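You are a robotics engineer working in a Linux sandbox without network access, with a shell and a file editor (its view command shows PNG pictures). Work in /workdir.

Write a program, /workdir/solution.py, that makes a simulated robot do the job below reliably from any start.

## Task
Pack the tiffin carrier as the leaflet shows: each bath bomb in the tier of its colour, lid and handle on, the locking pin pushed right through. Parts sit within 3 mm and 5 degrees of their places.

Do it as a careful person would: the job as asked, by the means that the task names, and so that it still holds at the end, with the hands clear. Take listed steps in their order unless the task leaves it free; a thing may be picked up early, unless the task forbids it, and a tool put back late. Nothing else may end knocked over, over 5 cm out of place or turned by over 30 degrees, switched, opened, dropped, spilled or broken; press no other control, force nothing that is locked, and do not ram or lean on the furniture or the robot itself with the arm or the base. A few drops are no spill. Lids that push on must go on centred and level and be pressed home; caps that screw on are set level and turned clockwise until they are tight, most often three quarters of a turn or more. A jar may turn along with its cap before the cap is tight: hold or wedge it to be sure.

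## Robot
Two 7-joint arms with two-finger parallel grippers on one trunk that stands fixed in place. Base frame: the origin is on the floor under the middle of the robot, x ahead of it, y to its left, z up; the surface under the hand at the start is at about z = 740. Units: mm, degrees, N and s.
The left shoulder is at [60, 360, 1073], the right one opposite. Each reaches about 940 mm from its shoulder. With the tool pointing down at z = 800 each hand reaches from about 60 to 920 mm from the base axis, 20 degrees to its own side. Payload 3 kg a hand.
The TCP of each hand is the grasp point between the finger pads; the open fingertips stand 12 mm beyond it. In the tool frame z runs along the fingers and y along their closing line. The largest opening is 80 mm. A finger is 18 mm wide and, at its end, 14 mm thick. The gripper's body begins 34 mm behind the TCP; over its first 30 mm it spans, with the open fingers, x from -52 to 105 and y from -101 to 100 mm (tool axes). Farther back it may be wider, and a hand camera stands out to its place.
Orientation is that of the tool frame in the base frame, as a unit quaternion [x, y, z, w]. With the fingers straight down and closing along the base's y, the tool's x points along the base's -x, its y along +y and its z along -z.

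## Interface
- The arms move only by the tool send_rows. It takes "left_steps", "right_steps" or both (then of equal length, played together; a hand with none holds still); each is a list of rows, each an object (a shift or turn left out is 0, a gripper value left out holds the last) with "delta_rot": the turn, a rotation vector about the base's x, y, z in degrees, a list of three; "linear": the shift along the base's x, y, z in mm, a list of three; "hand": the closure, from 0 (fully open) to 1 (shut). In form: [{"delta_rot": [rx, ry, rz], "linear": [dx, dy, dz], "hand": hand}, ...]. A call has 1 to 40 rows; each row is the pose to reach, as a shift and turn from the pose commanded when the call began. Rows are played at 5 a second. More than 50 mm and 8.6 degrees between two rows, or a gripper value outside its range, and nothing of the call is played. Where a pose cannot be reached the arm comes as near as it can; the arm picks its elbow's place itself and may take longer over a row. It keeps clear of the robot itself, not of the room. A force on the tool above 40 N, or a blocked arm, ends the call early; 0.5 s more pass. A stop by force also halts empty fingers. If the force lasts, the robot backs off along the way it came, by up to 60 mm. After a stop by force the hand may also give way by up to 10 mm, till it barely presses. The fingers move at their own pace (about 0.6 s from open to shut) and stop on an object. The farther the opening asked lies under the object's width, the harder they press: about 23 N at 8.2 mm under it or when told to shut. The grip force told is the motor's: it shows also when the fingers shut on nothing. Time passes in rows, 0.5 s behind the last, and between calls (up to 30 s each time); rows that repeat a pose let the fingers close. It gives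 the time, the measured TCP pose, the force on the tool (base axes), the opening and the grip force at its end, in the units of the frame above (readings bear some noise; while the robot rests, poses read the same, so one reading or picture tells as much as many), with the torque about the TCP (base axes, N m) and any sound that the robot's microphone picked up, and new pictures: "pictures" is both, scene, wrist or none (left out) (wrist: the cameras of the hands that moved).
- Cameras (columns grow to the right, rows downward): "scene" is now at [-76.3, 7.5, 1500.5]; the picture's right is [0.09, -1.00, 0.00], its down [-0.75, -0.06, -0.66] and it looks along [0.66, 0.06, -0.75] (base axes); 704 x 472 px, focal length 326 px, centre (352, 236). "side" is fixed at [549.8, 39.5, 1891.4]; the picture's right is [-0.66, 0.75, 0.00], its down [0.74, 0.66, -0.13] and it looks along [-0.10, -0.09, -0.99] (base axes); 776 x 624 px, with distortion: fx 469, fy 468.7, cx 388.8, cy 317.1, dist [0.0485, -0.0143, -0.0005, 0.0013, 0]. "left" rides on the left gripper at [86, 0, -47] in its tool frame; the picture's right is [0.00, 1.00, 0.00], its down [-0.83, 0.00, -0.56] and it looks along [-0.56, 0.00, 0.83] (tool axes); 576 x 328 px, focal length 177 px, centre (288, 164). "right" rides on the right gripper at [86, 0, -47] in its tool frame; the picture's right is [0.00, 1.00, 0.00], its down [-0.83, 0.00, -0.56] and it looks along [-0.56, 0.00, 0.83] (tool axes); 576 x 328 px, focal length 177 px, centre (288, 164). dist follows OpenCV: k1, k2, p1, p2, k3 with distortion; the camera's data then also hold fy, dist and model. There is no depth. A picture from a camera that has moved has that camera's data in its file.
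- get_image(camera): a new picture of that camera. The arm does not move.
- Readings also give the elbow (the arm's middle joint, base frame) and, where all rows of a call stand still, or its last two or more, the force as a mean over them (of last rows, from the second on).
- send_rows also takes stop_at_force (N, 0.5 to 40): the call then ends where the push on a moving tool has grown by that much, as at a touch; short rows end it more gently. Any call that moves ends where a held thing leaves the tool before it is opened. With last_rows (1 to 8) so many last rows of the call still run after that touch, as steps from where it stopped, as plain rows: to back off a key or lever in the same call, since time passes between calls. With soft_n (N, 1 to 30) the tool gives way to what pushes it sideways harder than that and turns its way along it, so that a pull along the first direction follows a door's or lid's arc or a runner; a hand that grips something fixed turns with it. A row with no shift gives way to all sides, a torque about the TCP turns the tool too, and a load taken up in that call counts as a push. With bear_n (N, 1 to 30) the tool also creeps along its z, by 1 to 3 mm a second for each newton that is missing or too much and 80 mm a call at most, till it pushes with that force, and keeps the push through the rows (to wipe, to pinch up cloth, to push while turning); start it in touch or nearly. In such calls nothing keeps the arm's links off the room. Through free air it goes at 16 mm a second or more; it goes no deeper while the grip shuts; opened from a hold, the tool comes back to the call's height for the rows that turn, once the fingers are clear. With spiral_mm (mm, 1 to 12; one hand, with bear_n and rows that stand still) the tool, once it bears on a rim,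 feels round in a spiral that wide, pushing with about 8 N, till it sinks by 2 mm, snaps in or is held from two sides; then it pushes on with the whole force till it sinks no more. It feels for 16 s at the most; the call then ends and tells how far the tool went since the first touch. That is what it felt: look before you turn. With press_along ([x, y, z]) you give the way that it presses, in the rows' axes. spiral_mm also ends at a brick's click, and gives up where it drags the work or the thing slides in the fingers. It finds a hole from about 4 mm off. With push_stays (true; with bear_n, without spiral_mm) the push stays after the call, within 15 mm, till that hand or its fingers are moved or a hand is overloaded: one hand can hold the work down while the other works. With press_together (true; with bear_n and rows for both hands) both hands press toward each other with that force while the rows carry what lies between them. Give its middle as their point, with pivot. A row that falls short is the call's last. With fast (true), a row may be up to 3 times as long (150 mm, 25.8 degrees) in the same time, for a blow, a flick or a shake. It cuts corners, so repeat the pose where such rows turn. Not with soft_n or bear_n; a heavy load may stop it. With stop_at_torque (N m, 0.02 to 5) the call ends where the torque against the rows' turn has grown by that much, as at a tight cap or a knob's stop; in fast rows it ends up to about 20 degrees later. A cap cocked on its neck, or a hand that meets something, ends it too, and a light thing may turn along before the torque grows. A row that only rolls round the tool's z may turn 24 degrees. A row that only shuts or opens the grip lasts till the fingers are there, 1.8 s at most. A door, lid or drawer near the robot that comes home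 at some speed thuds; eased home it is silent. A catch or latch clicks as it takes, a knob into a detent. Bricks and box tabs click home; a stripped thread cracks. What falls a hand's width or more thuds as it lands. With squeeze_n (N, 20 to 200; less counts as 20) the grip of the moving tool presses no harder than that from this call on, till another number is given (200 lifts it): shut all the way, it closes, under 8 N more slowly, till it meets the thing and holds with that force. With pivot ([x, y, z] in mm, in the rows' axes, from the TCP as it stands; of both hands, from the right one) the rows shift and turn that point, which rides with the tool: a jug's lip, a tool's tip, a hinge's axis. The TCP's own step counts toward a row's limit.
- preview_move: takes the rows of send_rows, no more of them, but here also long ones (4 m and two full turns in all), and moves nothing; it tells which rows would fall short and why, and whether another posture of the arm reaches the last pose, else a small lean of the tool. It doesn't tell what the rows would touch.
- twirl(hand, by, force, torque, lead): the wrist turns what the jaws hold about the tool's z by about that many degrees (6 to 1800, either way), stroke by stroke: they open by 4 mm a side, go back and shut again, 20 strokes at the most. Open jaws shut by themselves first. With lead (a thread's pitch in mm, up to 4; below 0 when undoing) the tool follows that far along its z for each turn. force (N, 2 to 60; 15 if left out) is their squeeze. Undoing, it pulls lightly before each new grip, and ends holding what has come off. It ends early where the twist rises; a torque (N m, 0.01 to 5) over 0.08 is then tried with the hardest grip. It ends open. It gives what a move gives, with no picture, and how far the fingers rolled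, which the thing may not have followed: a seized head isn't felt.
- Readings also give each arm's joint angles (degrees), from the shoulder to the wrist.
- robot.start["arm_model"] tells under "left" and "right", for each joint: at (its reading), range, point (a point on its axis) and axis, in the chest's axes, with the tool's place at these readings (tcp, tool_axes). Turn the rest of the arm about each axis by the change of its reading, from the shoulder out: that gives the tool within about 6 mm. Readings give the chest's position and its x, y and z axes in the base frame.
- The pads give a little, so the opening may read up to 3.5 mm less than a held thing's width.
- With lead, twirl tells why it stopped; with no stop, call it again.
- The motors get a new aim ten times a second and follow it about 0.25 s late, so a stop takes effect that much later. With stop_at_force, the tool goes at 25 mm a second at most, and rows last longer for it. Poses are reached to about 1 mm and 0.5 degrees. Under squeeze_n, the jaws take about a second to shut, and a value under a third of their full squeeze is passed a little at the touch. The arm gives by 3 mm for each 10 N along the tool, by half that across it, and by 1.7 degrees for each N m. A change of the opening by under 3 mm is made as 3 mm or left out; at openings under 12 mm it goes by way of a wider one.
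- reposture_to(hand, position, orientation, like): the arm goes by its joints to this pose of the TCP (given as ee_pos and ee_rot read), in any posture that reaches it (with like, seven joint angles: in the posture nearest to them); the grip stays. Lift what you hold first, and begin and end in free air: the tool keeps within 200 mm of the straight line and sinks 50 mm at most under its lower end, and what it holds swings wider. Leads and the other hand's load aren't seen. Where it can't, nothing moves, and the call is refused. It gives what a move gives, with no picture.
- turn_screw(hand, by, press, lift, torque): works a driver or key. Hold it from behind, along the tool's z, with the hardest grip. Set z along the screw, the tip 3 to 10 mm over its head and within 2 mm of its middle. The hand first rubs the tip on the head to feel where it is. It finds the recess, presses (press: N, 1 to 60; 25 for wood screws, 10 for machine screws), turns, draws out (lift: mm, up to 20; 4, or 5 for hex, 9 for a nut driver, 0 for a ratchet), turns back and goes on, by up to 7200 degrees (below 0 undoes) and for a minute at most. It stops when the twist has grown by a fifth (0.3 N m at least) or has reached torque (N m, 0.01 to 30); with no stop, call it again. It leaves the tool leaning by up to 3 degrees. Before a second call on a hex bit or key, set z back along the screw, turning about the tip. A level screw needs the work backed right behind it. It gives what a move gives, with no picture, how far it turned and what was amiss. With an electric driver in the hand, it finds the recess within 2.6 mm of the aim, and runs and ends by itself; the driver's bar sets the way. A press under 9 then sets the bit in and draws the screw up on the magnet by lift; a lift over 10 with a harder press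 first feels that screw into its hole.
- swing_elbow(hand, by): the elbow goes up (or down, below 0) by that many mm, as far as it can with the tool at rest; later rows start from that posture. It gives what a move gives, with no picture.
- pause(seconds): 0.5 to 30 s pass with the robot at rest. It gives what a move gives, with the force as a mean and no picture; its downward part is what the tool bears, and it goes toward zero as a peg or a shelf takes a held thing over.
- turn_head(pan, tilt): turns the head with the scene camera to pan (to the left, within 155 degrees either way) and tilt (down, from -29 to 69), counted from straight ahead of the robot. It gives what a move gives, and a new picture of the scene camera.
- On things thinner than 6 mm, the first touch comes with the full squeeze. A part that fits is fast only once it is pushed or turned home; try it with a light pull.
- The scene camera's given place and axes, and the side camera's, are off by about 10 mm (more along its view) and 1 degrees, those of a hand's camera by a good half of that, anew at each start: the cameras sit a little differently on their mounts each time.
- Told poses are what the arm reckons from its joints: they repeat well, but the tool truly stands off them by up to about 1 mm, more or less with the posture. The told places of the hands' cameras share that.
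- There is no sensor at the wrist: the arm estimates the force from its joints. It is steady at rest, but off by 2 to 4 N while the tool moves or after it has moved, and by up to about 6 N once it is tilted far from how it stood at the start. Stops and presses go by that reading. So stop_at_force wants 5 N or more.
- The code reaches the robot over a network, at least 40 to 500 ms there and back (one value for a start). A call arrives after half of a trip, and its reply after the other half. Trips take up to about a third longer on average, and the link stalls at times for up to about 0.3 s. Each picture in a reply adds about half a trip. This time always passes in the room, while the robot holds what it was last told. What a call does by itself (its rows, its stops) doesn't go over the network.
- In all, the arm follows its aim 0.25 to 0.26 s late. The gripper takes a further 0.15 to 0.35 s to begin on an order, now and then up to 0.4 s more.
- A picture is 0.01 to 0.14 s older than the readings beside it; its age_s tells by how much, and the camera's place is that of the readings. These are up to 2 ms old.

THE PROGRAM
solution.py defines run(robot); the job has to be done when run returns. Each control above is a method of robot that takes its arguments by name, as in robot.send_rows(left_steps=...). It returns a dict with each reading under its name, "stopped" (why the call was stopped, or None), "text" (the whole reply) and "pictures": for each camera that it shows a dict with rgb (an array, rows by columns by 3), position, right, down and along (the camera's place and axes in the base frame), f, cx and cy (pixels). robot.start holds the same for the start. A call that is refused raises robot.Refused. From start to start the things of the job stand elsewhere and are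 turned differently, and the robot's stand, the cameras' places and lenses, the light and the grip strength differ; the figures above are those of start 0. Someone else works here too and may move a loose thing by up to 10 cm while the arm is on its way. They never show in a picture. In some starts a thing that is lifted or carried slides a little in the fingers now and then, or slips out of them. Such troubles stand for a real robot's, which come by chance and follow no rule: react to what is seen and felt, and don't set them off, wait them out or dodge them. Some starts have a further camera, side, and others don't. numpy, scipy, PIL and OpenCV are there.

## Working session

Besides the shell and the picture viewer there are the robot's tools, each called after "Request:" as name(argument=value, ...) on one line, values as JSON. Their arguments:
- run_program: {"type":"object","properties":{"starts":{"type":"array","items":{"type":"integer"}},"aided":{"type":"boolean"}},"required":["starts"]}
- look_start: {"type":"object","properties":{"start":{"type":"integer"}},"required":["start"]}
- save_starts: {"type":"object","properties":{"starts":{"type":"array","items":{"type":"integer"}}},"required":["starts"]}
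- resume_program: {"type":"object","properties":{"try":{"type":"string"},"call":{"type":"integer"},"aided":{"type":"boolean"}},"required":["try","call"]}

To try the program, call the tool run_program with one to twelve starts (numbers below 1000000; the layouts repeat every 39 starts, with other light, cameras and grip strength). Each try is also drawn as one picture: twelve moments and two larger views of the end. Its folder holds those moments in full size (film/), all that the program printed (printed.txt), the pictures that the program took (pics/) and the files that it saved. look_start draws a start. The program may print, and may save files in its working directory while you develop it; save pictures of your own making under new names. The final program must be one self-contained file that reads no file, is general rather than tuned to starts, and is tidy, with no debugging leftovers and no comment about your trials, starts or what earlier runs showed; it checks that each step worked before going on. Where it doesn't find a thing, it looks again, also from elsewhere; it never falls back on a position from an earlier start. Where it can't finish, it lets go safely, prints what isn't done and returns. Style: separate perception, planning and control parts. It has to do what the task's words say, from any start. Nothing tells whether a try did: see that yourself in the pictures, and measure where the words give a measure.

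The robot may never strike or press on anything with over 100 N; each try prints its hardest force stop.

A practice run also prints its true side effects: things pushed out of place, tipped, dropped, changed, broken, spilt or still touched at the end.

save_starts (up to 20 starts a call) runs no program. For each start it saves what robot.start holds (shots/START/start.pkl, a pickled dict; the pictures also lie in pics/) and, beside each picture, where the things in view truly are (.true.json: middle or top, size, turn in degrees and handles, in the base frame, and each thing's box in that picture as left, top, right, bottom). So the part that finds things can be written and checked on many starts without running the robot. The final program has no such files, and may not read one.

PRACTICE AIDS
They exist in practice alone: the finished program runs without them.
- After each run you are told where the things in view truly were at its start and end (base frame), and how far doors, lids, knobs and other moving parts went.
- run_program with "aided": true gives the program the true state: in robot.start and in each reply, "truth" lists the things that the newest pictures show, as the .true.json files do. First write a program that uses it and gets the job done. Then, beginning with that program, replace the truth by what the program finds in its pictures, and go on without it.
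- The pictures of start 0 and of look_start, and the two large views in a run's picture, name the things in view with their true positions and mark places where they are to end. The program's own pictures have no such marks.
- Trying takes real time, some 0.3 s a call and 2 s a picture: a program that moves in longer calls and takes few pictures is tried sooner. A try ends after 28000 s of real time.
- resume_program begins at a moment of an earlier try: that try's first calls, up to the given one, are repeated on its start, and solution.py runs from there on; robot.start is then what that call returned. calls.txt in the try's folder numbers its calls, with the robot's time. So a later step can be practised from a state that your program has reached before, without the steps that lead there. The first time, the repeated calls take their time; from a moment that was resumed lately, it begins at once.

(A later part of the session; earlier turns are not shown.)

```bash
cd /workdir && wc -l src/* && cat src/e_planning.py
```

```text
   188 src/a_geometry.py
   226 src/b_models.py
   196 src/c_perception.py
   412 src/c_scene.py
    81 src/d_kinematics.py
   416 src/e_planning.py
    98 src/f_control.py
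   421 src/g_job.py
  2038 total

Step = namedtuple("Step", "part target ways free tolerance press drop marks", defaults=(1.0, 0.0, ()))
Step.__doc__ = """A part goes to its seat on a target (None: the table) along one of the ways, each a list of stops in the
target's frame. At the first stops it is still free, and is aligned within the tolerance; from there it goes straight
on, guided by the target, and is pressed so many mm beyond the last stop, or let go there to drop so many mm.
The marks are the points of the part that a second camera should watch."""
SEATED = (2.7, 3.5)  # mm and degrees
LIFT = 35  # how far a part is first raised
RISES = (0, 20, 45, 90, 150, 220, 300)  # by which a route may run higher than its ends
OFF_CENTRE = 2.5  # with a bath bomb that far from the middle of the pads, the fingers would jam in the tier
ELBOW_PLAY = 15  # the arm picks its elbow's place itself, so its wrist may stand that far from where it is planned


def ways_along(part, *paths):
    return [[stop @ twin for stop in path] for path in paths for twin in part.twins]


def leaflet_steps(scene):
    """The job's steps in their order."""
    def stacking(part, level):
        # A part is aligned over the uprights, again with its lugs just above their tops, and then goes down between them.
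        seat, entry = FRAME_RIM - TIER_FOOT + level * (TIER_RIM - TIER_FOOT), UPRIGHT_TOP - LUG_BOTTOM + 5
        sinking = [shift(z=height) for height in (UPRIGHT_TOP + 14, entry, entry - 15, seat)]
        return Step(part, scene.frame, ways_along(part, sinking), 2, 1.5, marks=[(44, 0, 5), (-44, 0, 5)])

    steps = []
    for level, (bomb, tier) in enumerate(zip(scene.bombs, scene.tiers)):
        drop = BOMB_GRIP / 2  # deeper in the tier the fingers would have no room to open
        lowering = [shift(z=height) for height in (TIER_RIM + 20, TIER_FLOOR + drop)]
        steps += [Step(bomb, tier, ways_along(bomb, lowering), 1, 1.2, 0, drop), stacking(tier, level)]
    capping = [shift(z=height) for height in (UPRIGHT_TOP + 15, UPRIGHT_TOP + 3, UPRIGHT_TOP - 8, HANDLE_SEAT)]
    depths = (-18, -3, 14, 45, 80, SHAFT)
    threading = [[end @ shift(depth - SHAFT - SOCKET_FACE, 0, UPRIGHT_HOLE) for depth in depths] for end in TWOFOLD]
    sockets, shaft = [X * SOCKET_FACE, X * -SOCKET_FACE], [X * SHAFT * share for share in (0.4, 0.6, 0.8, 1)]
    return steps + [stacking(scene.lid, len(scene.tiers)),
                    Step(scene.handle, scene.frame, ways_along(scene.handle, capping), 2, 1.0, marks=sockets),
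                    Step(scene.pin, scene.frame, ways_along(scene.pin, *threading), 1, 0.8, marks=shaft)]


def offset(part, placed, wanted):
    """How far a part is from a pose, in mm at its farthest corner."""
    return norm(carry(placed, part.corners) - carry(wanted, part.corners), axis=1).max()


def seated(step):
    """Whether the step's part lies on its target, on its seat."""
    if step.part.parent is not step.target:
        return False
    misses = np.array([difference(step.part.pose @ shift(z=step.drop), way[-1]) for way in step.ways])
    if len(step.part.twins) > 2:  # a turn about its own axis makes no odds
        axis = difference(step.part.twins[1], step.part.twins[0])[3:]
        misses[:, 3:] = np.cross(misses[:, 3:], unit(axis))
    return (norm(misses.reshape(-1, 2, 3), axis=2) < SEATED).all(1).any()


def parking(hand):
    return from_above((400, 430 if hand == "left" else -430, 1330))


def survey_poses(hand):
    side = 1 if hand == "left" else -1
    spots = ((400, 330, 0), (520, 400, -70), (620, 200, -170), (540, 80, -90), (440, 40, 10), (520, 130, 80))
    return [from_above((x, side * y, TABLE + 320), side * yaw) for x, y, yaw in spots]


def facing(point, yaw, tilt, distance):
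    """The tool's pose from which its camera looks at a point, along that bearing."""
    tool = from_above((0, 0, 0), yaw, tilt)
    return pose(point - carry(tool @ CAMERA, Z * distance)) @ tool


def other(hand):
    return HANDS[hand == "left"]


def backed_off(tool, distance=55):
    return tool @ shift(z=-distance)


def label(tool):
    return (tool.round(2) + 0.0).tobytes()


class Room:
    """A snapshot of all that one arm has to keep clear of."""

    def __init__(self, kinematics, points, other_arm):
        self.kinematics, self.points = kinematics, points.T.copy()
        centres, radii = other_arm
        self.other_centres, self.other_radii = centres.reshape(-1, 3), np.tile(radii, len(centres))
        self.tall_points = points[points[:, 2] > TABLE + 60][::3]
        self.postures, self.ratings = {}, {}

    def gap(self, solids, frames, enough=30.0, least=-np.inf):
        """The smallest distance to the table or a thing, up to enough. It ends early once that falls under least."""
        corners, result = np.vstack([solid.corners for solid in solids]), enough
        for frame in frames:
            outline = carry(frame, corners)
            result = min(result, outline[:, 2].min() - TABLE)
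            near = frame[:3, :3].T @ (within(self.points, outline, result) - frame[:3, 3:])
            for solid in solids if near.size else ():
                result = solid.distance(within(near, solid.corners, result).T).min(initial=result)
            if result < least:
                break
        return result

    def link_gap(self, joints):
        """The smallest distance of the links to the other arm and to tall things, and of the hand to its column."""
        arm = self.kinematics
        centres, radii = arm.spheres(joints)

        def gap(links, others, other_radii):
            return (norm(centres[:, links, None] - others, axis=-1) - radii[links, None] - other_radii).min(initial=np.inf)

        return min(gap(arm.MOVING, self.other_centres, self.other_radii), gap(arm.FOREARM, self.tall_points, ELBOW_PLAY),
                   gap(arm.HAND, centres[:, None, arm.COLUMN], radii[arm.COLUMN]))

    def crowding(self, tool, joints, opening):
        """A cost for how little room the hand and the arm have at a pose; infinite if they touch anything."""
        key = label(tool), opening
        if key not in self.ratings:
            gaps = np.array([self.gap(fingers(opening), [tool]), self.gap(PALM, [tool]) - 3, self.link_gap(joints) - 5])
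            self.ratings[key] = np.inf if gaps.min() <= 0 else np.clip(1 - gaps / (8, 20, 30), 0, 1) ** 2 @ (3, 5, 3)
        return self.ratings[key]

    def best(self, options):
        """Rates options of (handicap, tool poses, openings). Gives the cheapest one's index and its cost."""
        labels = [[label(tool) for tool in tools] for _, tools, _ in options]
        unsolved = {key: tool for keys, option in zip(labels, options) for key, tool in zip(keys, option[1])
                    if key not in self.postures}
        if unsolved:
            targets = np.array(list(unsolved.values()))
            joints, strain = self.kinematics.solve(targets)
            self.postures.update(zip(unsolved, np.column_stack([joints, strain + self.kinematics.doubts(targets)])))
        postures = [np.array([self.postures[key] for key in keys]) for keys in labels]
        floors = [option[0] + rows[:, 7].max() + rows[:, 7].mean() + np.ptp(rows[:, 6]) / 180
                  for option, rows in zip(options, postures)]
        choice, cost = None, np.inf
        for index in np.argsort(floors):
            if floors[index] >= cost:
                break
            worst = 0.0
            for tool, joints, opening in zip(options[index][1], postures[index][:, :7], options[index][2]):
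                worst = max(worst, self.crowding(tool, joints, opening))
                if floors[index] + worst >= cost:
                    break
            else:
                choice, cost = index, floors[index] + worst
        return choice, cost

    def reachable(self, poses):
        joints, strain = self.kinematics.solve(poses)
        return np.isfinite(strain).all() and np.abs(np.diff(joints, axis=0)).max(initial=0) < 40 and self.link_gap(joints) > 0

    def route(self, start, end, solids, courses, hazard):
        """Legs that lead straight up, across and straight down, at the least cost in effort, hazard and closeness to things.

        A course is an effort, the two rises and the points on the way across. Gives None if all are barred."""
        lowest = min(0.0, self.gap(solids, [start]) - 1, self.gap(solids, [end]) - 1)

        @lru_cache(None)
        def vertical(at_end, rise):
            foot = end if at_end else start
            poses = leg(foot, shift(z=rise) @ foot)
            return not rise or (self.gap(solids, poses, 1, lowest) >= lowest and self.reachable(poses))

        best, cost = None, np.inf
        for (effort, up, down, via), winding in itertools.product(sorted(courses), (0, 1)):
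            if effort >= cost:
                break
            top_start, top_end = shift(z=up) @ start, shift(z=down) @ end
            across = leg(top_start, top_end, 25 if via else 35, winding, via)
            effort += 50 * winding + hazard(across)
            if effort < cost and vertical(False, up) and vertical(True, down):
                least = max(5, 30 - 5.8 * (cost - effort) ** (1 / 6))
                gap = self.gap(solids, [top_end, top_start] + across, 30, least)
                if gap > least and self.reachable([top_start] + across):
                    best = [leg(start, top_start)] * bool(up) + [across] + [leg(top_end, end)] * bool(down)
                    cost = effort + ((30 - gap) / 5.8) ** 6
        return best


class Planner:
    """Chooses viewpoints and routes from the robot's readings and the scene as it is believed to be."""

    def __init__(self, rig, scene):
        self.rig, self.scene = rig, scene
        chest = pose(rig.reading["chest position"], np.transpose(rig.reading["chest axes"]))
        self.kinematics = {hand: Kinematics(rig.arm_model[hand], chest) for hand in HANDS}

    def posture(self, hand, tool):
        return self.kinematics[hand].solve([tool])[0][0]

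    def twist(self, hand):
        """By how many degrees the arm has drifted from the posture that is planned with, and by how many mm its elbow sank."""
        arm, joints, planned = self.kinematics[hand], self.rig.joints(hand), self.posture(hand, self.rig.tools[hand])
        return np.abs(planned - joints).max(), arm.elbow_height(planned) - arm.elbow_height(joints)

    def obstacles(self, without):
        """Points on all things but those that the given thing or hand carries."""
        clouds = [carry(thing.placed(self.rig.tools), thing.cloud) for thing in self.scene.known() if without not in thing.lineage]
        return np.vstack([np.zeros((0, 3))] + clouds)

    def parked(self, hand):
        return self.rig.miss(hand, parking(hand))[0] < 10

    def room(self, hand, without=None, parked=True):
        """What the hand has to keep clear of, with the other arm parked or where it is."""
        mate = other(hand)
        joints = self.posture(mate, parking(mate)) if parked and not self.parked(mate) else self.rig.joints(mate)
        return Room(self.kinematics[hand], self.obstacles(without or hand), self.kinematics[mate].spheres(joints))

    def route(self, hand, end):
        """The legs that take the hand to a pose.

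        A load is carried low, and so rather round the frame than over it, and not where it could roll off the table."""
        start, solids, load = self.rig.tools[hand], hand_solids(self.rig.openings[hand]), self.scene.held()
        courses, floor = [(up, down, ()) for up, down in itertools.product(RISES, repeat=2)], np.inf
        loaded = load and load.parent == hand
        if loaded:
            solids = solids + [Solid("load", carry(load.pose, load.corners))]
            floor = TABLE + start[2, 3] - carry(start @ load.pose, load.corners)[:, 2].min()
            ring = [(self.scene.frame.pose @ spin(Z, yaw) @ shift(radius))[:2, 3]
                    for yaw in range(0, 360, 30) for radius in (170, 260)]
            courses += [(up, down, ((*spot, start[2, 3] + up),))
                        for up, down, spot in itertools.product(RISES[:3], RISES[:3], ring)]

        def effort(up, down, via):
            corners = np.array([start[:3, 3], start[:3, 3] + Z * up, *via, end[:3, 3] + Z * down, end[:3, 3]])
            falls = (np.maximum(corners[:, 2] - floor, 0) / 100) ** 2
            return norm(np.diff(corners, axis=0), axis=1) @ (0.3 + (falls[1:] + falls[:-1]) / 2) + up / 10 + down / 10

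        def hazard(tools):
            inland = (np.array(tools) @ load.pose @ (*load.middle, 1))[:, 0] - self.scene.near_edge if loaded else np.inf
            return 75 * np.sum(np.clip(1 - inland / 140, 0, 2) ** 2)

        rated = [(effort(*course), *course) for course in courses]
        return self.room(hand, parked=False).route(start, end, solids, rated, hazard)

    def goal(self, step, stop):
        """Where the part is at a stop, in the base frame."""
        return stop if step.target is None else step.target.placed(self.rig.tools) @ stop

    def way_out(self, step):
        """The shift that draws the part straight back from its target, to some way behind its last free stop."""
        placed = step.part.placed(self.rig.tools)
        way = min(step.ways, key=lambda way: offset(step.part, placed, self.goal(step, way[-1])))
        free, seat = (self.goal(step, way[index])[:3, 3] for index in (step.free - 1, -1))
        return unit(free - seat) * max(0, (free - placed[:3, 3]) @ unit(free - seat) + 11)

    def taking(self, step, failures):
        """What to take next for the step, with which hand and how. If the step's target stands badly, it is that.

        A hand that keeps failing is used only if the other can't help."""
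        fresh = tuple(hand for hand in HANDS if sum(hand == tried for tried, _ in failures) < 3) or HANDS
        parts = (step.part, step.target) if step.target.standing else (step.target,)
        for hands, part in itertools.product(dict.fromkeys((fresh, HANDS)), parts):
            handling = Handling(self, step, part)
            for aim in handling.aims() if part.grasps else ():
                choice = handling.grasp_for(aim, hands, [grasp for _, grasp in failures])
                if choice:
                    return part, *choice
        return None

    def putting(self, step, grasp):
        """Where to put the part in hand for the step, or with no step just anywhere, and along which way."""
        handling = Handling(self, step, self.scene.held())
        for aim in handling.aims() if step else handling.lay_bys():
            way = handling.way_for(aim, grasp)
            if way:
                return aim, way
        return None

    def viewpoints(self, hands, point, yaws, tilts, distances):
        """Yields hands and poses that look at a point along about these bearings. Earlier values are preferred."""
        for hand in hands:
            room, opening = self.room(hand), round(self.rig.openings[hand])
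            for yaw in yaws:
                choices = itertools.product(*map(enumerate, ((0, 30, -30, 60, -60), tilts, distances)))
                options = [(i / 2 + j + 1.5 * k, [facing(point, yaw + turn, tilt, distance)], [opening])
                           for (i, turn), (j, tilt), (k, distance) in choices]
                index = room.best(options)[0]
                if index is not None:
                    yield hand, options[index][1][0]

    def close_ups(self, hand):
        """Yields poses for pictures from close by: of two plain parts, each from two sides."""
        scene, handy = self.scene, (500, 200 if hand == "left" else -200, TABLE)
        points = [carry(part.pose, Z * 20) for part in (*scene.tiers, scene.lid, scene.bombs[0]) if part.known]
        for point in sorted(points, key=lambda point: norm(point - handy))[:2]:
            yield from self.viewpoints([hand], point, (-70, 70), (0, 15), (125, 150, 200))

    def side_views(self, hand, placed):
        """Yields poses from which to look at a part's long sides, slantwise from above."""
        yaws = [bearing(placed[:, 0]) + turn for turn in (70, -70, 140, -140)]
        yield from itertools.islice(self.viewpoints([hand], placed[:3, 3], yaws, (10, 25, 0), (170, 210, 260)), 3)

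    def watch_posts(self, step, way):
        """Yields poses from which the other hand sees the step's marks across the plane of the pads, against the table."""
        rig, hand, leaflet = self.rig, step.part.parent, self.scene.leaflet
        first, last = (self.goal(step, stop) for stop in (way[0], way[-1]))
        centres, radii = self.kinematics[hand].spheres(rig.joints(hand))
        swept = np.vstack([centres + share * (last - first)[:3, 3] for share in (0, 0.5, 1)])
        room, options = Room(self.kinematics[other(hand)], self.obstacles(step.part), (swept, radii)), []
        screens = [solid.at(rig.tools[hand]) for solid in hand_solids(rig.openings[hand])]
        screens += [solid.at(leaflet.pose) for solid in leaflet.solids if leaflet.known]
        marks = carry(first, step.marks)
        for yaw, tilt, distance in itertools.product(range(0, 360, 20), (0, 15, 30), (170, 220, 280)):
            tool = facing(marks.mean(0), yaw, tilt, distance)
            *_, along, eye = (tool @ CAMERA)[:3].T
            rays, across = unit(marks - eye), abs(along @ rig.tools[hand][:3, 1])
            screened = np.isfinite([solid.first_hit(eye, rays) for solid in screens]).any(0).mean()
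            off_table = (eye[0] + (TABLE - eye[2]) * rays[:, 0] / rays[:, 2] < self.scene.near_edge).mean()
            if across > 0.35:
                options.append((distance / across / 40 + 15 * screened + 5 * off_table, [tool], [round(rig.openings[other(hand)])]))
        while (index := room.best(options)[0]) is not None:
            yield (tool := options[index][1][0])
            options = [option for option in options if angle_between(option[1][0][:3, 1], tool[:3, 1]) > 30]

    def lookouts(self, part=None, point=None):
        """Yields hands and poses from which to seek a part: around the point if there is one, then over all the table.

        While a hand holds something, only that hand looks. Near the frame it stays above all that may stand there unseen."""
        scene, load = self.scene, self.scene.held()
        hands = [load.parent] if load else HANDS if point is None or point[1] > 0 else HANDS[::-1]
        if point is not None:
            if part not in scene.bombs and scene.frame.known and norm(point - scene.frame.pose[:3, 3]) < 230:
                point = point + Z * 120
            yield from self.viewpoints(hands, point, (0, 100, -100), (0,), (240, 300, 380))
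        for hand in hands:
            for tool in survey_poses(hand):
                yield hand, tool


class Handling:
    """Weighs how a part can be taken and put down for a step: on its seat, or first on a lay-by on the table."""

    def __init__(self, planner, step, part):
        self.planner, self.step, self.part = planner, step, part
        self.rooms = {hand: planner.room(hand, part) for hand in HANDS}

    def placing(self, aim, way, grip, grasp):
        """The tool's poses and openings that take the part, held so, along a way and let go of it."""
        tools = [self.planner.goal(aim, stop) @ grip for stop in way]
        widths = [round(grasp.width)] * len(tools) + [round(grasp.width + grasp.release)] * 2
        return tools + [tools[-1], backed_off(tools[-1])], widths

    def overhang(self, aim, way):
        """A handicap for a way on which a part that slips would miss the table."""
        return 4 * (self.planner.goal(aim, way[0])[0, 3] < self.planner.scene.near_edge)

    def grasp_for(self, aim, hands=HANDS, failed=()):
        """The hand and the grasp with which the part is best taken for the aim; None if there is none."""
        placed, options, grasps = self.part.placed(self.planner.rig.tools), [], []
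        for grasp in grasps_in_tier(self.part) if self.part.parent in self.planner.scene.tiers else self.part.grasps:
            tool = placed @ grasp.tool
            if tool[2, 2] < -0.4 and min(carry(tool, solid.corners)[:, 2].min() for solid in hand_solids(grasp.opening)) > TABLE:
                taking = [tool, backed_off(tool), shift(z=LIFT) @ tool]
                handicap = grasp.cost + 5 * sum(tried is grasp for tried in failed)
                for way in aim.ways:
                    tools, openings = self.placing(aim, way, grasp.tool, grasp)
                    options.append((handicap + self.overhang(aim, way), taking + tools, [round(grasp.opening)] * 3 + openings))
                    grasps.append(grasp)
        choices = {hand: self.rooms[hand].best(options) for hand in hands}
        hand = min(hands, key=lambda hand: choices[hand][1])
        return None if choices[hand][0] is None else (hand, grasps[choices[hand][0]])

    def way_for(self, aim, grasp):
        """The best way for the part as it now sits in the hand; None if there is none."""
        hand, options = self.part.parent, []
        if aim.target in self.planner.scene.tiers and abs(self.part.pose[0, 3]) > OFF_CENTRE:
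            return None
        for way in aim.ways:
            tools, openings = self.placing(aim, way, inv(self.part.pose), grasp)
            turn = norm(difference(tools[0], self.planner.rig.tools[hand])[3:])
            options.append((turn / 180 + self.overhang(aim, way), tools, [max(0, opening - 5) for opening in openings]))
        index = self.rooms[hand].best(options)[0]
        return None if index is None else aim.ways[index]

    def lay_bys(self):
        """Yields aims that set the part down on free spots of the table, those between the two arms first."""
        part, front = self.part, max(340, self.planner.scene.near_edge + 90)
        spots, handiest = np.mgrid[front:front + 360:20, -300:301:20].reshape(2, -1).T, ((front + 620) / 2, 0)
        room = KDTree(self.planner.obstacles(part)[::5, :2]).query(spots)[0] - norm(part.corners - part.middle, axis=1).max()
        costs = np.where(room > 20, norm((spots - handiest) / (2, 1), axis=1) - 3 * np.minimum(room, 70), np.inf)
        yaws = range(0, 1 if part.twins is ROUND else 180 if part.twins is TWOFOLD else 360, 45)
        drops = (0, 10) if part is self.planner.scene.pin else (0,)  # the fingers may reach below the pin
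        free = []
        while len(free) < 8 and np.isfinite(costs.min()):
            free.append(spots[costs.argmin()])
            costs[norm(spots - free[-1], axis=1) < 70] = np.inf
        for stances in (() if part.overturned else part.stances, part.topples):
            for spot, drop, stance, yaw in itertools.product(free, drops, stances, yaws):
                turned = spin(Z, yaw) @ stance
                placed = shift(*(spot - carry(turned, part.middle)[:2]), TABLE + drop) @ turned
                yield Step(part, None, ways_along(part, [shift(z=LIFT) @ placed, placed]), 1, 3, 0, drop)

    def serves(self, lay_by):
        """Whether the step could go on with the part, which may be the step's target, on that lay-by."""
        step, part, before = self.step, self.part, (self.part.parent, self.part.pose)
        part.parent, part.pose = None, shift(z=-lay_by.drop) @ lay_by.ways[0][-1]
        if part.topples and not part.level:  # it will fall on its foot
            part.pose = shift(*part.pose[:2, 3], TABLE) @ spin(Z, bearing(part.pose[:, 1]) - 90)
        handling = self if part is step.part else Handling(self.planner, step, step.part)
        inside = step.part.parent is part  # then it is enough that a bath bomb can be lifted out
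        choice = handling.grasp_for(step._replace(ways=[[step.part.pose]]) if inside else step)
        part.parent, part.pose = before
        return choice is not None

    def aims(self):
        if self.part is self.step.part:
            yield self.step
        if not self.part.overturned:
            yield from filter(self.serves, self.lay_bys())
        if self.part is self.step.target and not self.part.standing:
            yield from self.lay_bys()
```

```bash
cd /workdir && cat src/b_models.py && cat dev/t_far.py
```

```text
# ======================================================================================
# Models of the parts and of the hands
# ======================================================================================

TABLE = 740.0  # its height
COLOURS = ("green", "yellow", "pink", "blue")  # the leaflet's order, from the bottom up
HANDS = ("left", "right")
DOWN = spin(Y, 180)  # the tool, pointing straight down
FINGER_REACH = 12.0  # of the fingertips beyond the TCP
CAMERA = shift(86, 0, -47) @ spin(Y, -34)  # on the tool; it looks along its z

# Heights above each part's own underside.
TIER_FLOOR, TIER_RIM, TIER_FOOT, LUG_BOTTOM = 7.0, 38.0, 4.0, 22.5
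FRAME_RIM, HANDLE_SEAT, UPRIGHT_HOLE, UPRIGHT_TOP = 9.8, 164.5, 176.2, 187.7
GRIP_AXIS, BOMB_TOP, REST_BOARD = 67.3, 22.0, 8.0
# The handle's half length, and the pin, whose origin is where its head meets its shaft.
SOCKET_FACE, SHAFT = 53.0, 119.3

ROUND, TWOFOLD = [spin(Z, yaw) for yaw in range(0, 360, 20)], [spin(Z, 0), spin(Z, 180)]

Grasp = namedtuple("Grasp", "tool width opening release cost spread", defaults=(0,))
Grasp.__doc__ = """The tool's pose on a part, the part's width there, the opening before, the widening after, a handicap,
and, inside a tier, the opening to which the fingers spread for the last stretch of their way."""
LAST_STRETCH = 10.0
BOMB_GRIP = 13.0  # how far down a bath bomb the fingers reach


class Thing:
    """A rigid thing. Its pose is told in its parent: the base frame (None), a hand (its name) or another thing."""

    def __init__(self, name, solids, stances=(np.eye(4),), perches=(), twins=(np.eye(4),), grasps=(), topples=()):
        self.name, self.solids, self.grasps = name, solids, grasps
        self.stances, self.perches = stances, perches  # its poses over a point of the table: on it, and on the rest
        self.topples = topples  # leaning poses from which it falls on its foot
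        self.twins = twins  # turns that leave it looking the same
        self.pose = self.parent = None
        self.gripped = np.eye(4)  # its pose in the hand when it was taken, or after it last slid

    def __repr__(self):
        return self.name

    @property
    def lineage(self):
        """The thing itself, what it rests on or hangs in, and so on outward."""
        return [self] + (self.parent.lineage if isinstance(self.parent, Thing) else [self.parent])

    @property
    def known(self):
        return all(thing.pose is not None for thing in self.lineage[:-1])

    @property
    def holder(self):
        return self.lineage[-1]

    @property
    def level(self):
        """Whether it lies flat on the table or on the floor of a tier, either way up."""
        bottom = carry(self.pose, self.corners)[:, 2].min()
        return abs(self.pose[2, 2]) > 0.9999 and abs(bottom - (TIER_FLOOR if self.parent else TABLE)) < 0.1

    @property
    def overturned(self):
        """Whether it has to be toppled: it lies upside down, or was taken up so."""
        return bool(self.topples) and self.pose[2, 2] * (1 if self.parent in HANDS else -1) > 0.4

    @property
    def standing(self):
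        return self.level and not self.overturned

    def parent_pose(self, tools):
        if isinstance(self.parent, Thing):
            return self.parent.placed(tools)
        return np.eye(4) if self.parent is None else tools[self.parent]

    def placed(self, tools):
        """Its pose in the base frame, with the hands at the given poses."""
        return self.parent_pose(tools) @ self.pose

    @cached_property
    def corners(self):
        return np.vstack([solid.corners for solid in self.solids])

    @cached_property
    def middle(self):
        return (self.corners.min(0) + self.corners.max(0)) / 2

    @cached_property
    def cloud(self):
        return np.vstack([solid.surface for solid in self.solids])


def mirrored(material, corners, axes="x"):
    """The solid and its mirror images across the named axes."""
    signs = [(1, -1) if axis in axes else (1,) for axis in "xyz"]
    return [Solid(material, corners * sign) for sign in itertools.product(*signs)]


def disc(bottom, top, radius, top_radius=None):
    return rod(Z * bottom, Z * top, radius, top_radius)


def from_above(point, yaw=0, tilt=0):
    """The tool at a point, turned about the vertical, and tilted about its closing line toward its camera."""
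    return pose(point) @ spin(Z, yaw) @ spin(Y, -tilt) @ DOWN


def turned_over(height):
    return shift(z=height) @ spin(X, 180)


def make_bomb(colour):
    grasps = [Grasp(from_above(Z * (BOMB_TOP - BOMB_GRIP), yaw, tilt) @ shift(z=-FINGER_REACH), 47.5, 62, 3.1, abs(tilt))
              for yaw in range(0, 360, 20) for tilt in (0, -20, 20, -50, 50)]
    # One that stands on its edge in a tier is taken by its faces, and stood aslant on the table.
    grasps += [Grasp(twin @ shift(z=BOMB_TOP / 2) @ spin(X, 90) @ from_above(Z * 21, yaw), BOMB_TOP, 36, 10, 0)
               for twin in ROUND for yaw in (0, 180)]
    topples = [shift(z=21) @ spin(Z, yaw) @ spin(Y, 57) for yaw in range(0, 360, 90)]
    solids = [Solid(colour, disc(0, 20.5, 24.6, 23.3))]
    return Thing(f"{colour} bath bomb", solids, twins=ROUND, grasps=grasps, topples=topples)


def grasps_in_tier(bomb):
    """Inside a tier the fingers have room only across its middle, square to the way that the bath bomb lies off it."""
    middle = Z * (TIER_FLOOR + BOMB_TOP + 2.5 - LAST_STRETCH + FINGER_REACH)
    return [Grasp(inv(bomb.pose) @ from_above(middle, bearing(bomb.pose[:, 3]) + yaw), 47.5, 44, 3.1, 0, 51.4) for yaw in (0, 180)]


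def make_tier(colour):
    cup = Solid(colour, disc(TIER_FOOT, TIER_RIM, 44), hollow=disc(TIER_FLOOR, 60, 40.8))
    lug = np.vstack([box((42.6, 54), (7.8, 11.1), (LUG_BOTTOM + 4, 34)), box((42.6, 54), (10.7, 11.1), (LUG_BOTTOM,))])
    # The wall is pinched between the lugs, with the fingertips just above the bath bomb.
    # A tier that lies on its side is taken slantwise.
    wall = (0, 42.2, TIER_FLOOR + BOMB_TOP + 2.3 + FINGER_REACH)
    grasps = [Grasp(spin(Z, side + aside) @ from_above(wall, yaw, tilt), 3.5 + abs(tilt) / 50, 16, 9, abs(aside) + abs(2 * tilt))
              for side, yaw in itertools.product((0, 180), repeat=2) for aside in (0, -25, 25, -50, 50) for tilt in (0, -45, 45)]
    # One that lies upside down is taken by a pair of lugs, and stood aslant on the other pair.
    for tilt, side, twin in itertools.product((0, 15, 30, 50), (1, -1), TWOFOLD):
        sin, cos = np.sin(np.radians(tilt)), np.cos(np.radians(tilt))
        point = (44.5 + FINGER_REACH * sin + 9 * cos, 0, 2.5 + FINGER_REACH * cos + 9 * sin)
        grasps.append(Grasp(turned_over(TIER_RIM) @ twin @ from_above(point, 90 + 90 * side, side * tilt), 22, 34, 10, 0))
    leans = [spin(Y, angle) for angle in (65, -65, 85, -85)]
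    topples = [shift(z=-carry(lean, np.vstack([lug, lug * (-1, 1, 1)]))[:, 2].min()) @ lean for lean in leans]
    solids = [cup, Solid(colour, disc(0, TIER_FOOT, 39.5)), *mirrored("brass", lug, "xy")]
    return Thing(f"{colour} tier", solids, twins=TWOFOLD, grasps=grasps, topples=topples)


def make_frame():
    base = Solid("brass", disc(0, FRAME_RIM, 44), hollow=disc(4, 20, 40.8))
    upright = np.vstack([box((45.8, 49.2), (-6.6, 6.6), (0, 182)), box((46, 49), (-3.8, 3.8), (UPRIGHT_TOP,))])
    return Thing("frame", [base, *mirrored("brass", upright)], twins=TWOFOLD)


def make_lid():
    dome = Solid("white", np.vstack([disc(TIER_FOOT, 6.7, 44), disc(6.7, 14, 30, 12)]))
    solids = [dome, Solid("white", disc(0, TIER_FOOT, 39.5)), Solid("brass", disc(14, 28, 10))]
    grasps = [Grasp(from_above(Z * (27.5 + abs(tilt) / 10), yaw, tilt), 19, 36, 10, abs(tilt) / 4)
              for yaw in range(0, 360, 20) for tilt in (0, -20, 20)]
    return Thing("lid", solids, twins=ROUND, grasps=grasps)


def make_handle():
    solids = [Solid("grip", rod((-27.5, 0, GRIP_AXIS), (27.5, 0, GRIP_AXIS), 7.7))]
    solids += mirrored("brass", box((42, SOCKET_FACE), (-10.4, 10.4), (0, 27.1)))
    bend = [(32 + 15.5 * np.cos(a), 0, GRIP_AXIS - 15.5 * (1 - np.sin(a))) for a in np.radians([0, 30, 60, 90])]
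    bow = [(47.5, 0, 27.1), *bend, (26.5, 0, GRIP_AXIS)]
    for start, end in zip(bow, bow[1:]):
        solids += mirrored("brass", rod(start, end, 2.8))
    grasps = [Grasp(from_above(Z * (GRIP_AXIS - 3), yaw, tilt), 14.5, 36, 12, abs(tilt) / 20)
              for yaw in (0, 180) for tilt in (0, -15, 15, -30, 30)]
    # A handle that lies on its side is taken slantwise by a socket, so that the same grip can set it upright or fetch it nearer.
    grasps += [Grasp(from_above((end * 47.5, side * 7, 19), 90 * facing, -side * facing * tilt), 10.5, 24, 8, 4)
               for end, side, facing in itertools.product((1, -1), repeat=3) for tilt in (30, 40, 50, 60, 70, 90, 110, 130)]
    stances = [np.eye(4), shift(z=10.4) @ spin(X, 92.5)]
    return Thing("handle", solids, stances, [shift(z=REST_BOARD)], TWOFOLD, grasps)


def make_pin():
    solids = [Solid("red", rod(X * -19.5, X * 0, 6.9)), Solid("steel", rod(X * 0, X * (SHAFT - 5), 2.3)),
              Solid("steel", rod(X * (SHAFT - 5), X * SHAFT, 2.3, 0.8))]
    # The hand leans back, clear of the handle and best so far that it sees the tip, with its fingers behind the head's face.
    grasps = []
    for lift, tilt, extra in itertools.product((0, 3, 9.8), (20, 30, 40, 45, 50, 55, 60), (0, 3)):
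        back = extra + 1 + FINGER_REACH * np.sin(np.radians(tilt)) + 9 * np.cos(np.radians(tilt))
        if back < 21:
            handicap = lift / 4 + max((tilt - 40) / 10, (40 - tilt) / 3) + extra
            grasps.append(Grasp(from_above((-back, 0, lift), 180, -tilt), 13.5, 26, 10, handicap))
    # Where its head is boxed in, it is first shifted by its shaft, with the fingertips just off the table.
    for x, yaw, tilt in itertools.product((20, 45, 70, 90), (0, 180), (0, -20, 20, -40, 40)):
        height = 0.04 * x - 5 + FINGER_REACH * np.cos(np.radians(tilt)) + 9 * abs(np.sin(np.radians(tilt)))
        grasps.append(Grasp(from_above((x, 0, height), yaw, tilt), 4.3, 16, 9, 3 + x / 25 + abs(tilt) / 5))
    rolls = [spin(X, roll) for roll in (0, -15, 15, -30, 30, -45, 45)]
    return Thing("locking pin", solids, [shift(z=6.6) @ spin(Y, 2.2)], [shift(z=22.1)], rolls, grasps)


def make_rest():
    blocks = [box((x - 4, x + 4), (-33, -13), (REST_BOARD, 24)) for x in (-30, 45)]
    board = box((-65, 65), (-37.5, 37.5), (0, REST_BOARD))
    return Thing("handle rest", [Solid("wood", corners) for corners in (board, *blocks)])


def make_leaflet():
    sheet = np.vstack([box((-210, 210), (0, 4), (0,)), box((-210, 210), (152, 156), (266,))])
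    return Thing("leaflet", [Solid("paper", sheet)])


@lru_cache(None)
def fingers(opening):
    tip = box((-9, 9), (0, 13.2), (-7, FINGER_REACH))
    root = np.vstack([box((-9, 9), (0, 14), (-7,)), box((-10.5, 10.5), (0, 26.5), (-36, -20))])
    return [solid for corners in (tip, root) for solid in mirrored("hand", corners + Y * opening / 2, "y")]


PALM = [Solid("hand", corners) for corners in (
    np.vstack([box((-18, 18), (-103, 103), (-34,)), box((-31, 31), (-103, 103), (-100, -92))]),  # body
    box((-52, -20), (-16, 16), (-85, -45)),  # connector
    np.vstack([box((74, 93), (-14, 14), (-48,)), box((74, 108), (-14, 14), (-83, -66))]),  # camera
    np.vstack([box((25,), (-10, 10), (-108, -85)), box((85,), (-10, 10), (-85, -62))]),  # its stalk
    np.vstack([disc(-160, -100, 45), box((-30, 30), (-97, 60), (-150, -112))]),  # flange
    disc(-295, -160, 46))]  # wrist


def hand_solids(opening):
    return fingers(round(opening)) + PALM


exec(open('/workdir/dev/t_plan.py').read().split("if 't_plan'")[0])
kind=sys.argv[1]; n=int(sys.argv[2]); bad=[]; cnt=0; t0=time.time()
for k in range(n):
    rng=np.random.default_rng(k); s=(3,6,30,8,0,38)[k%6]; rig,sc,pl=setup(s); steps=leaflet_steps(sc)
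    part=sc.pin if kind=='pin' else sc.lid if kind=='lid' else sc.handle
    for st in steps:
        if st.part is part: break
        st.part.parent,st.part.pose=st.target,shift(z=-st.drop)@st.ways[0][-1]
    if not sc.leaflet.known: sc.leaflet.pose=shift(sc.near_edge+510,100,TABLE)@spin(Z,-90)
    others=KDTree(np.vstack([carry(x.placed(rig.tools),x.cloud)[::5,:2] for x in sc.known() if x is not part]))
    home=part.pose[:2,3]
    for _ in range(200):
        P=shift(*(home+rng.uniform(-90,90,2)),TABLE)@spin(Z,rng.uniform(0,360))@part.stances[kind=='lying']
        if others.query(carry(P,part.cloud)[::5,:2])[0].min()>8: break
    part.pose=P
    for h in HANDS: put(rig,pl,h,parking(h),60)
    c=pl.taking(st,[]); cnt+=1
    if not c: bad.append(f"{k}:{s}{P[:2,3].round().astype(int)}{round(bearing(P[:,0]))}")
print(kind,len(bad),'/',cnt,*bad,f'{time.time()-t0:.0f}s')
```

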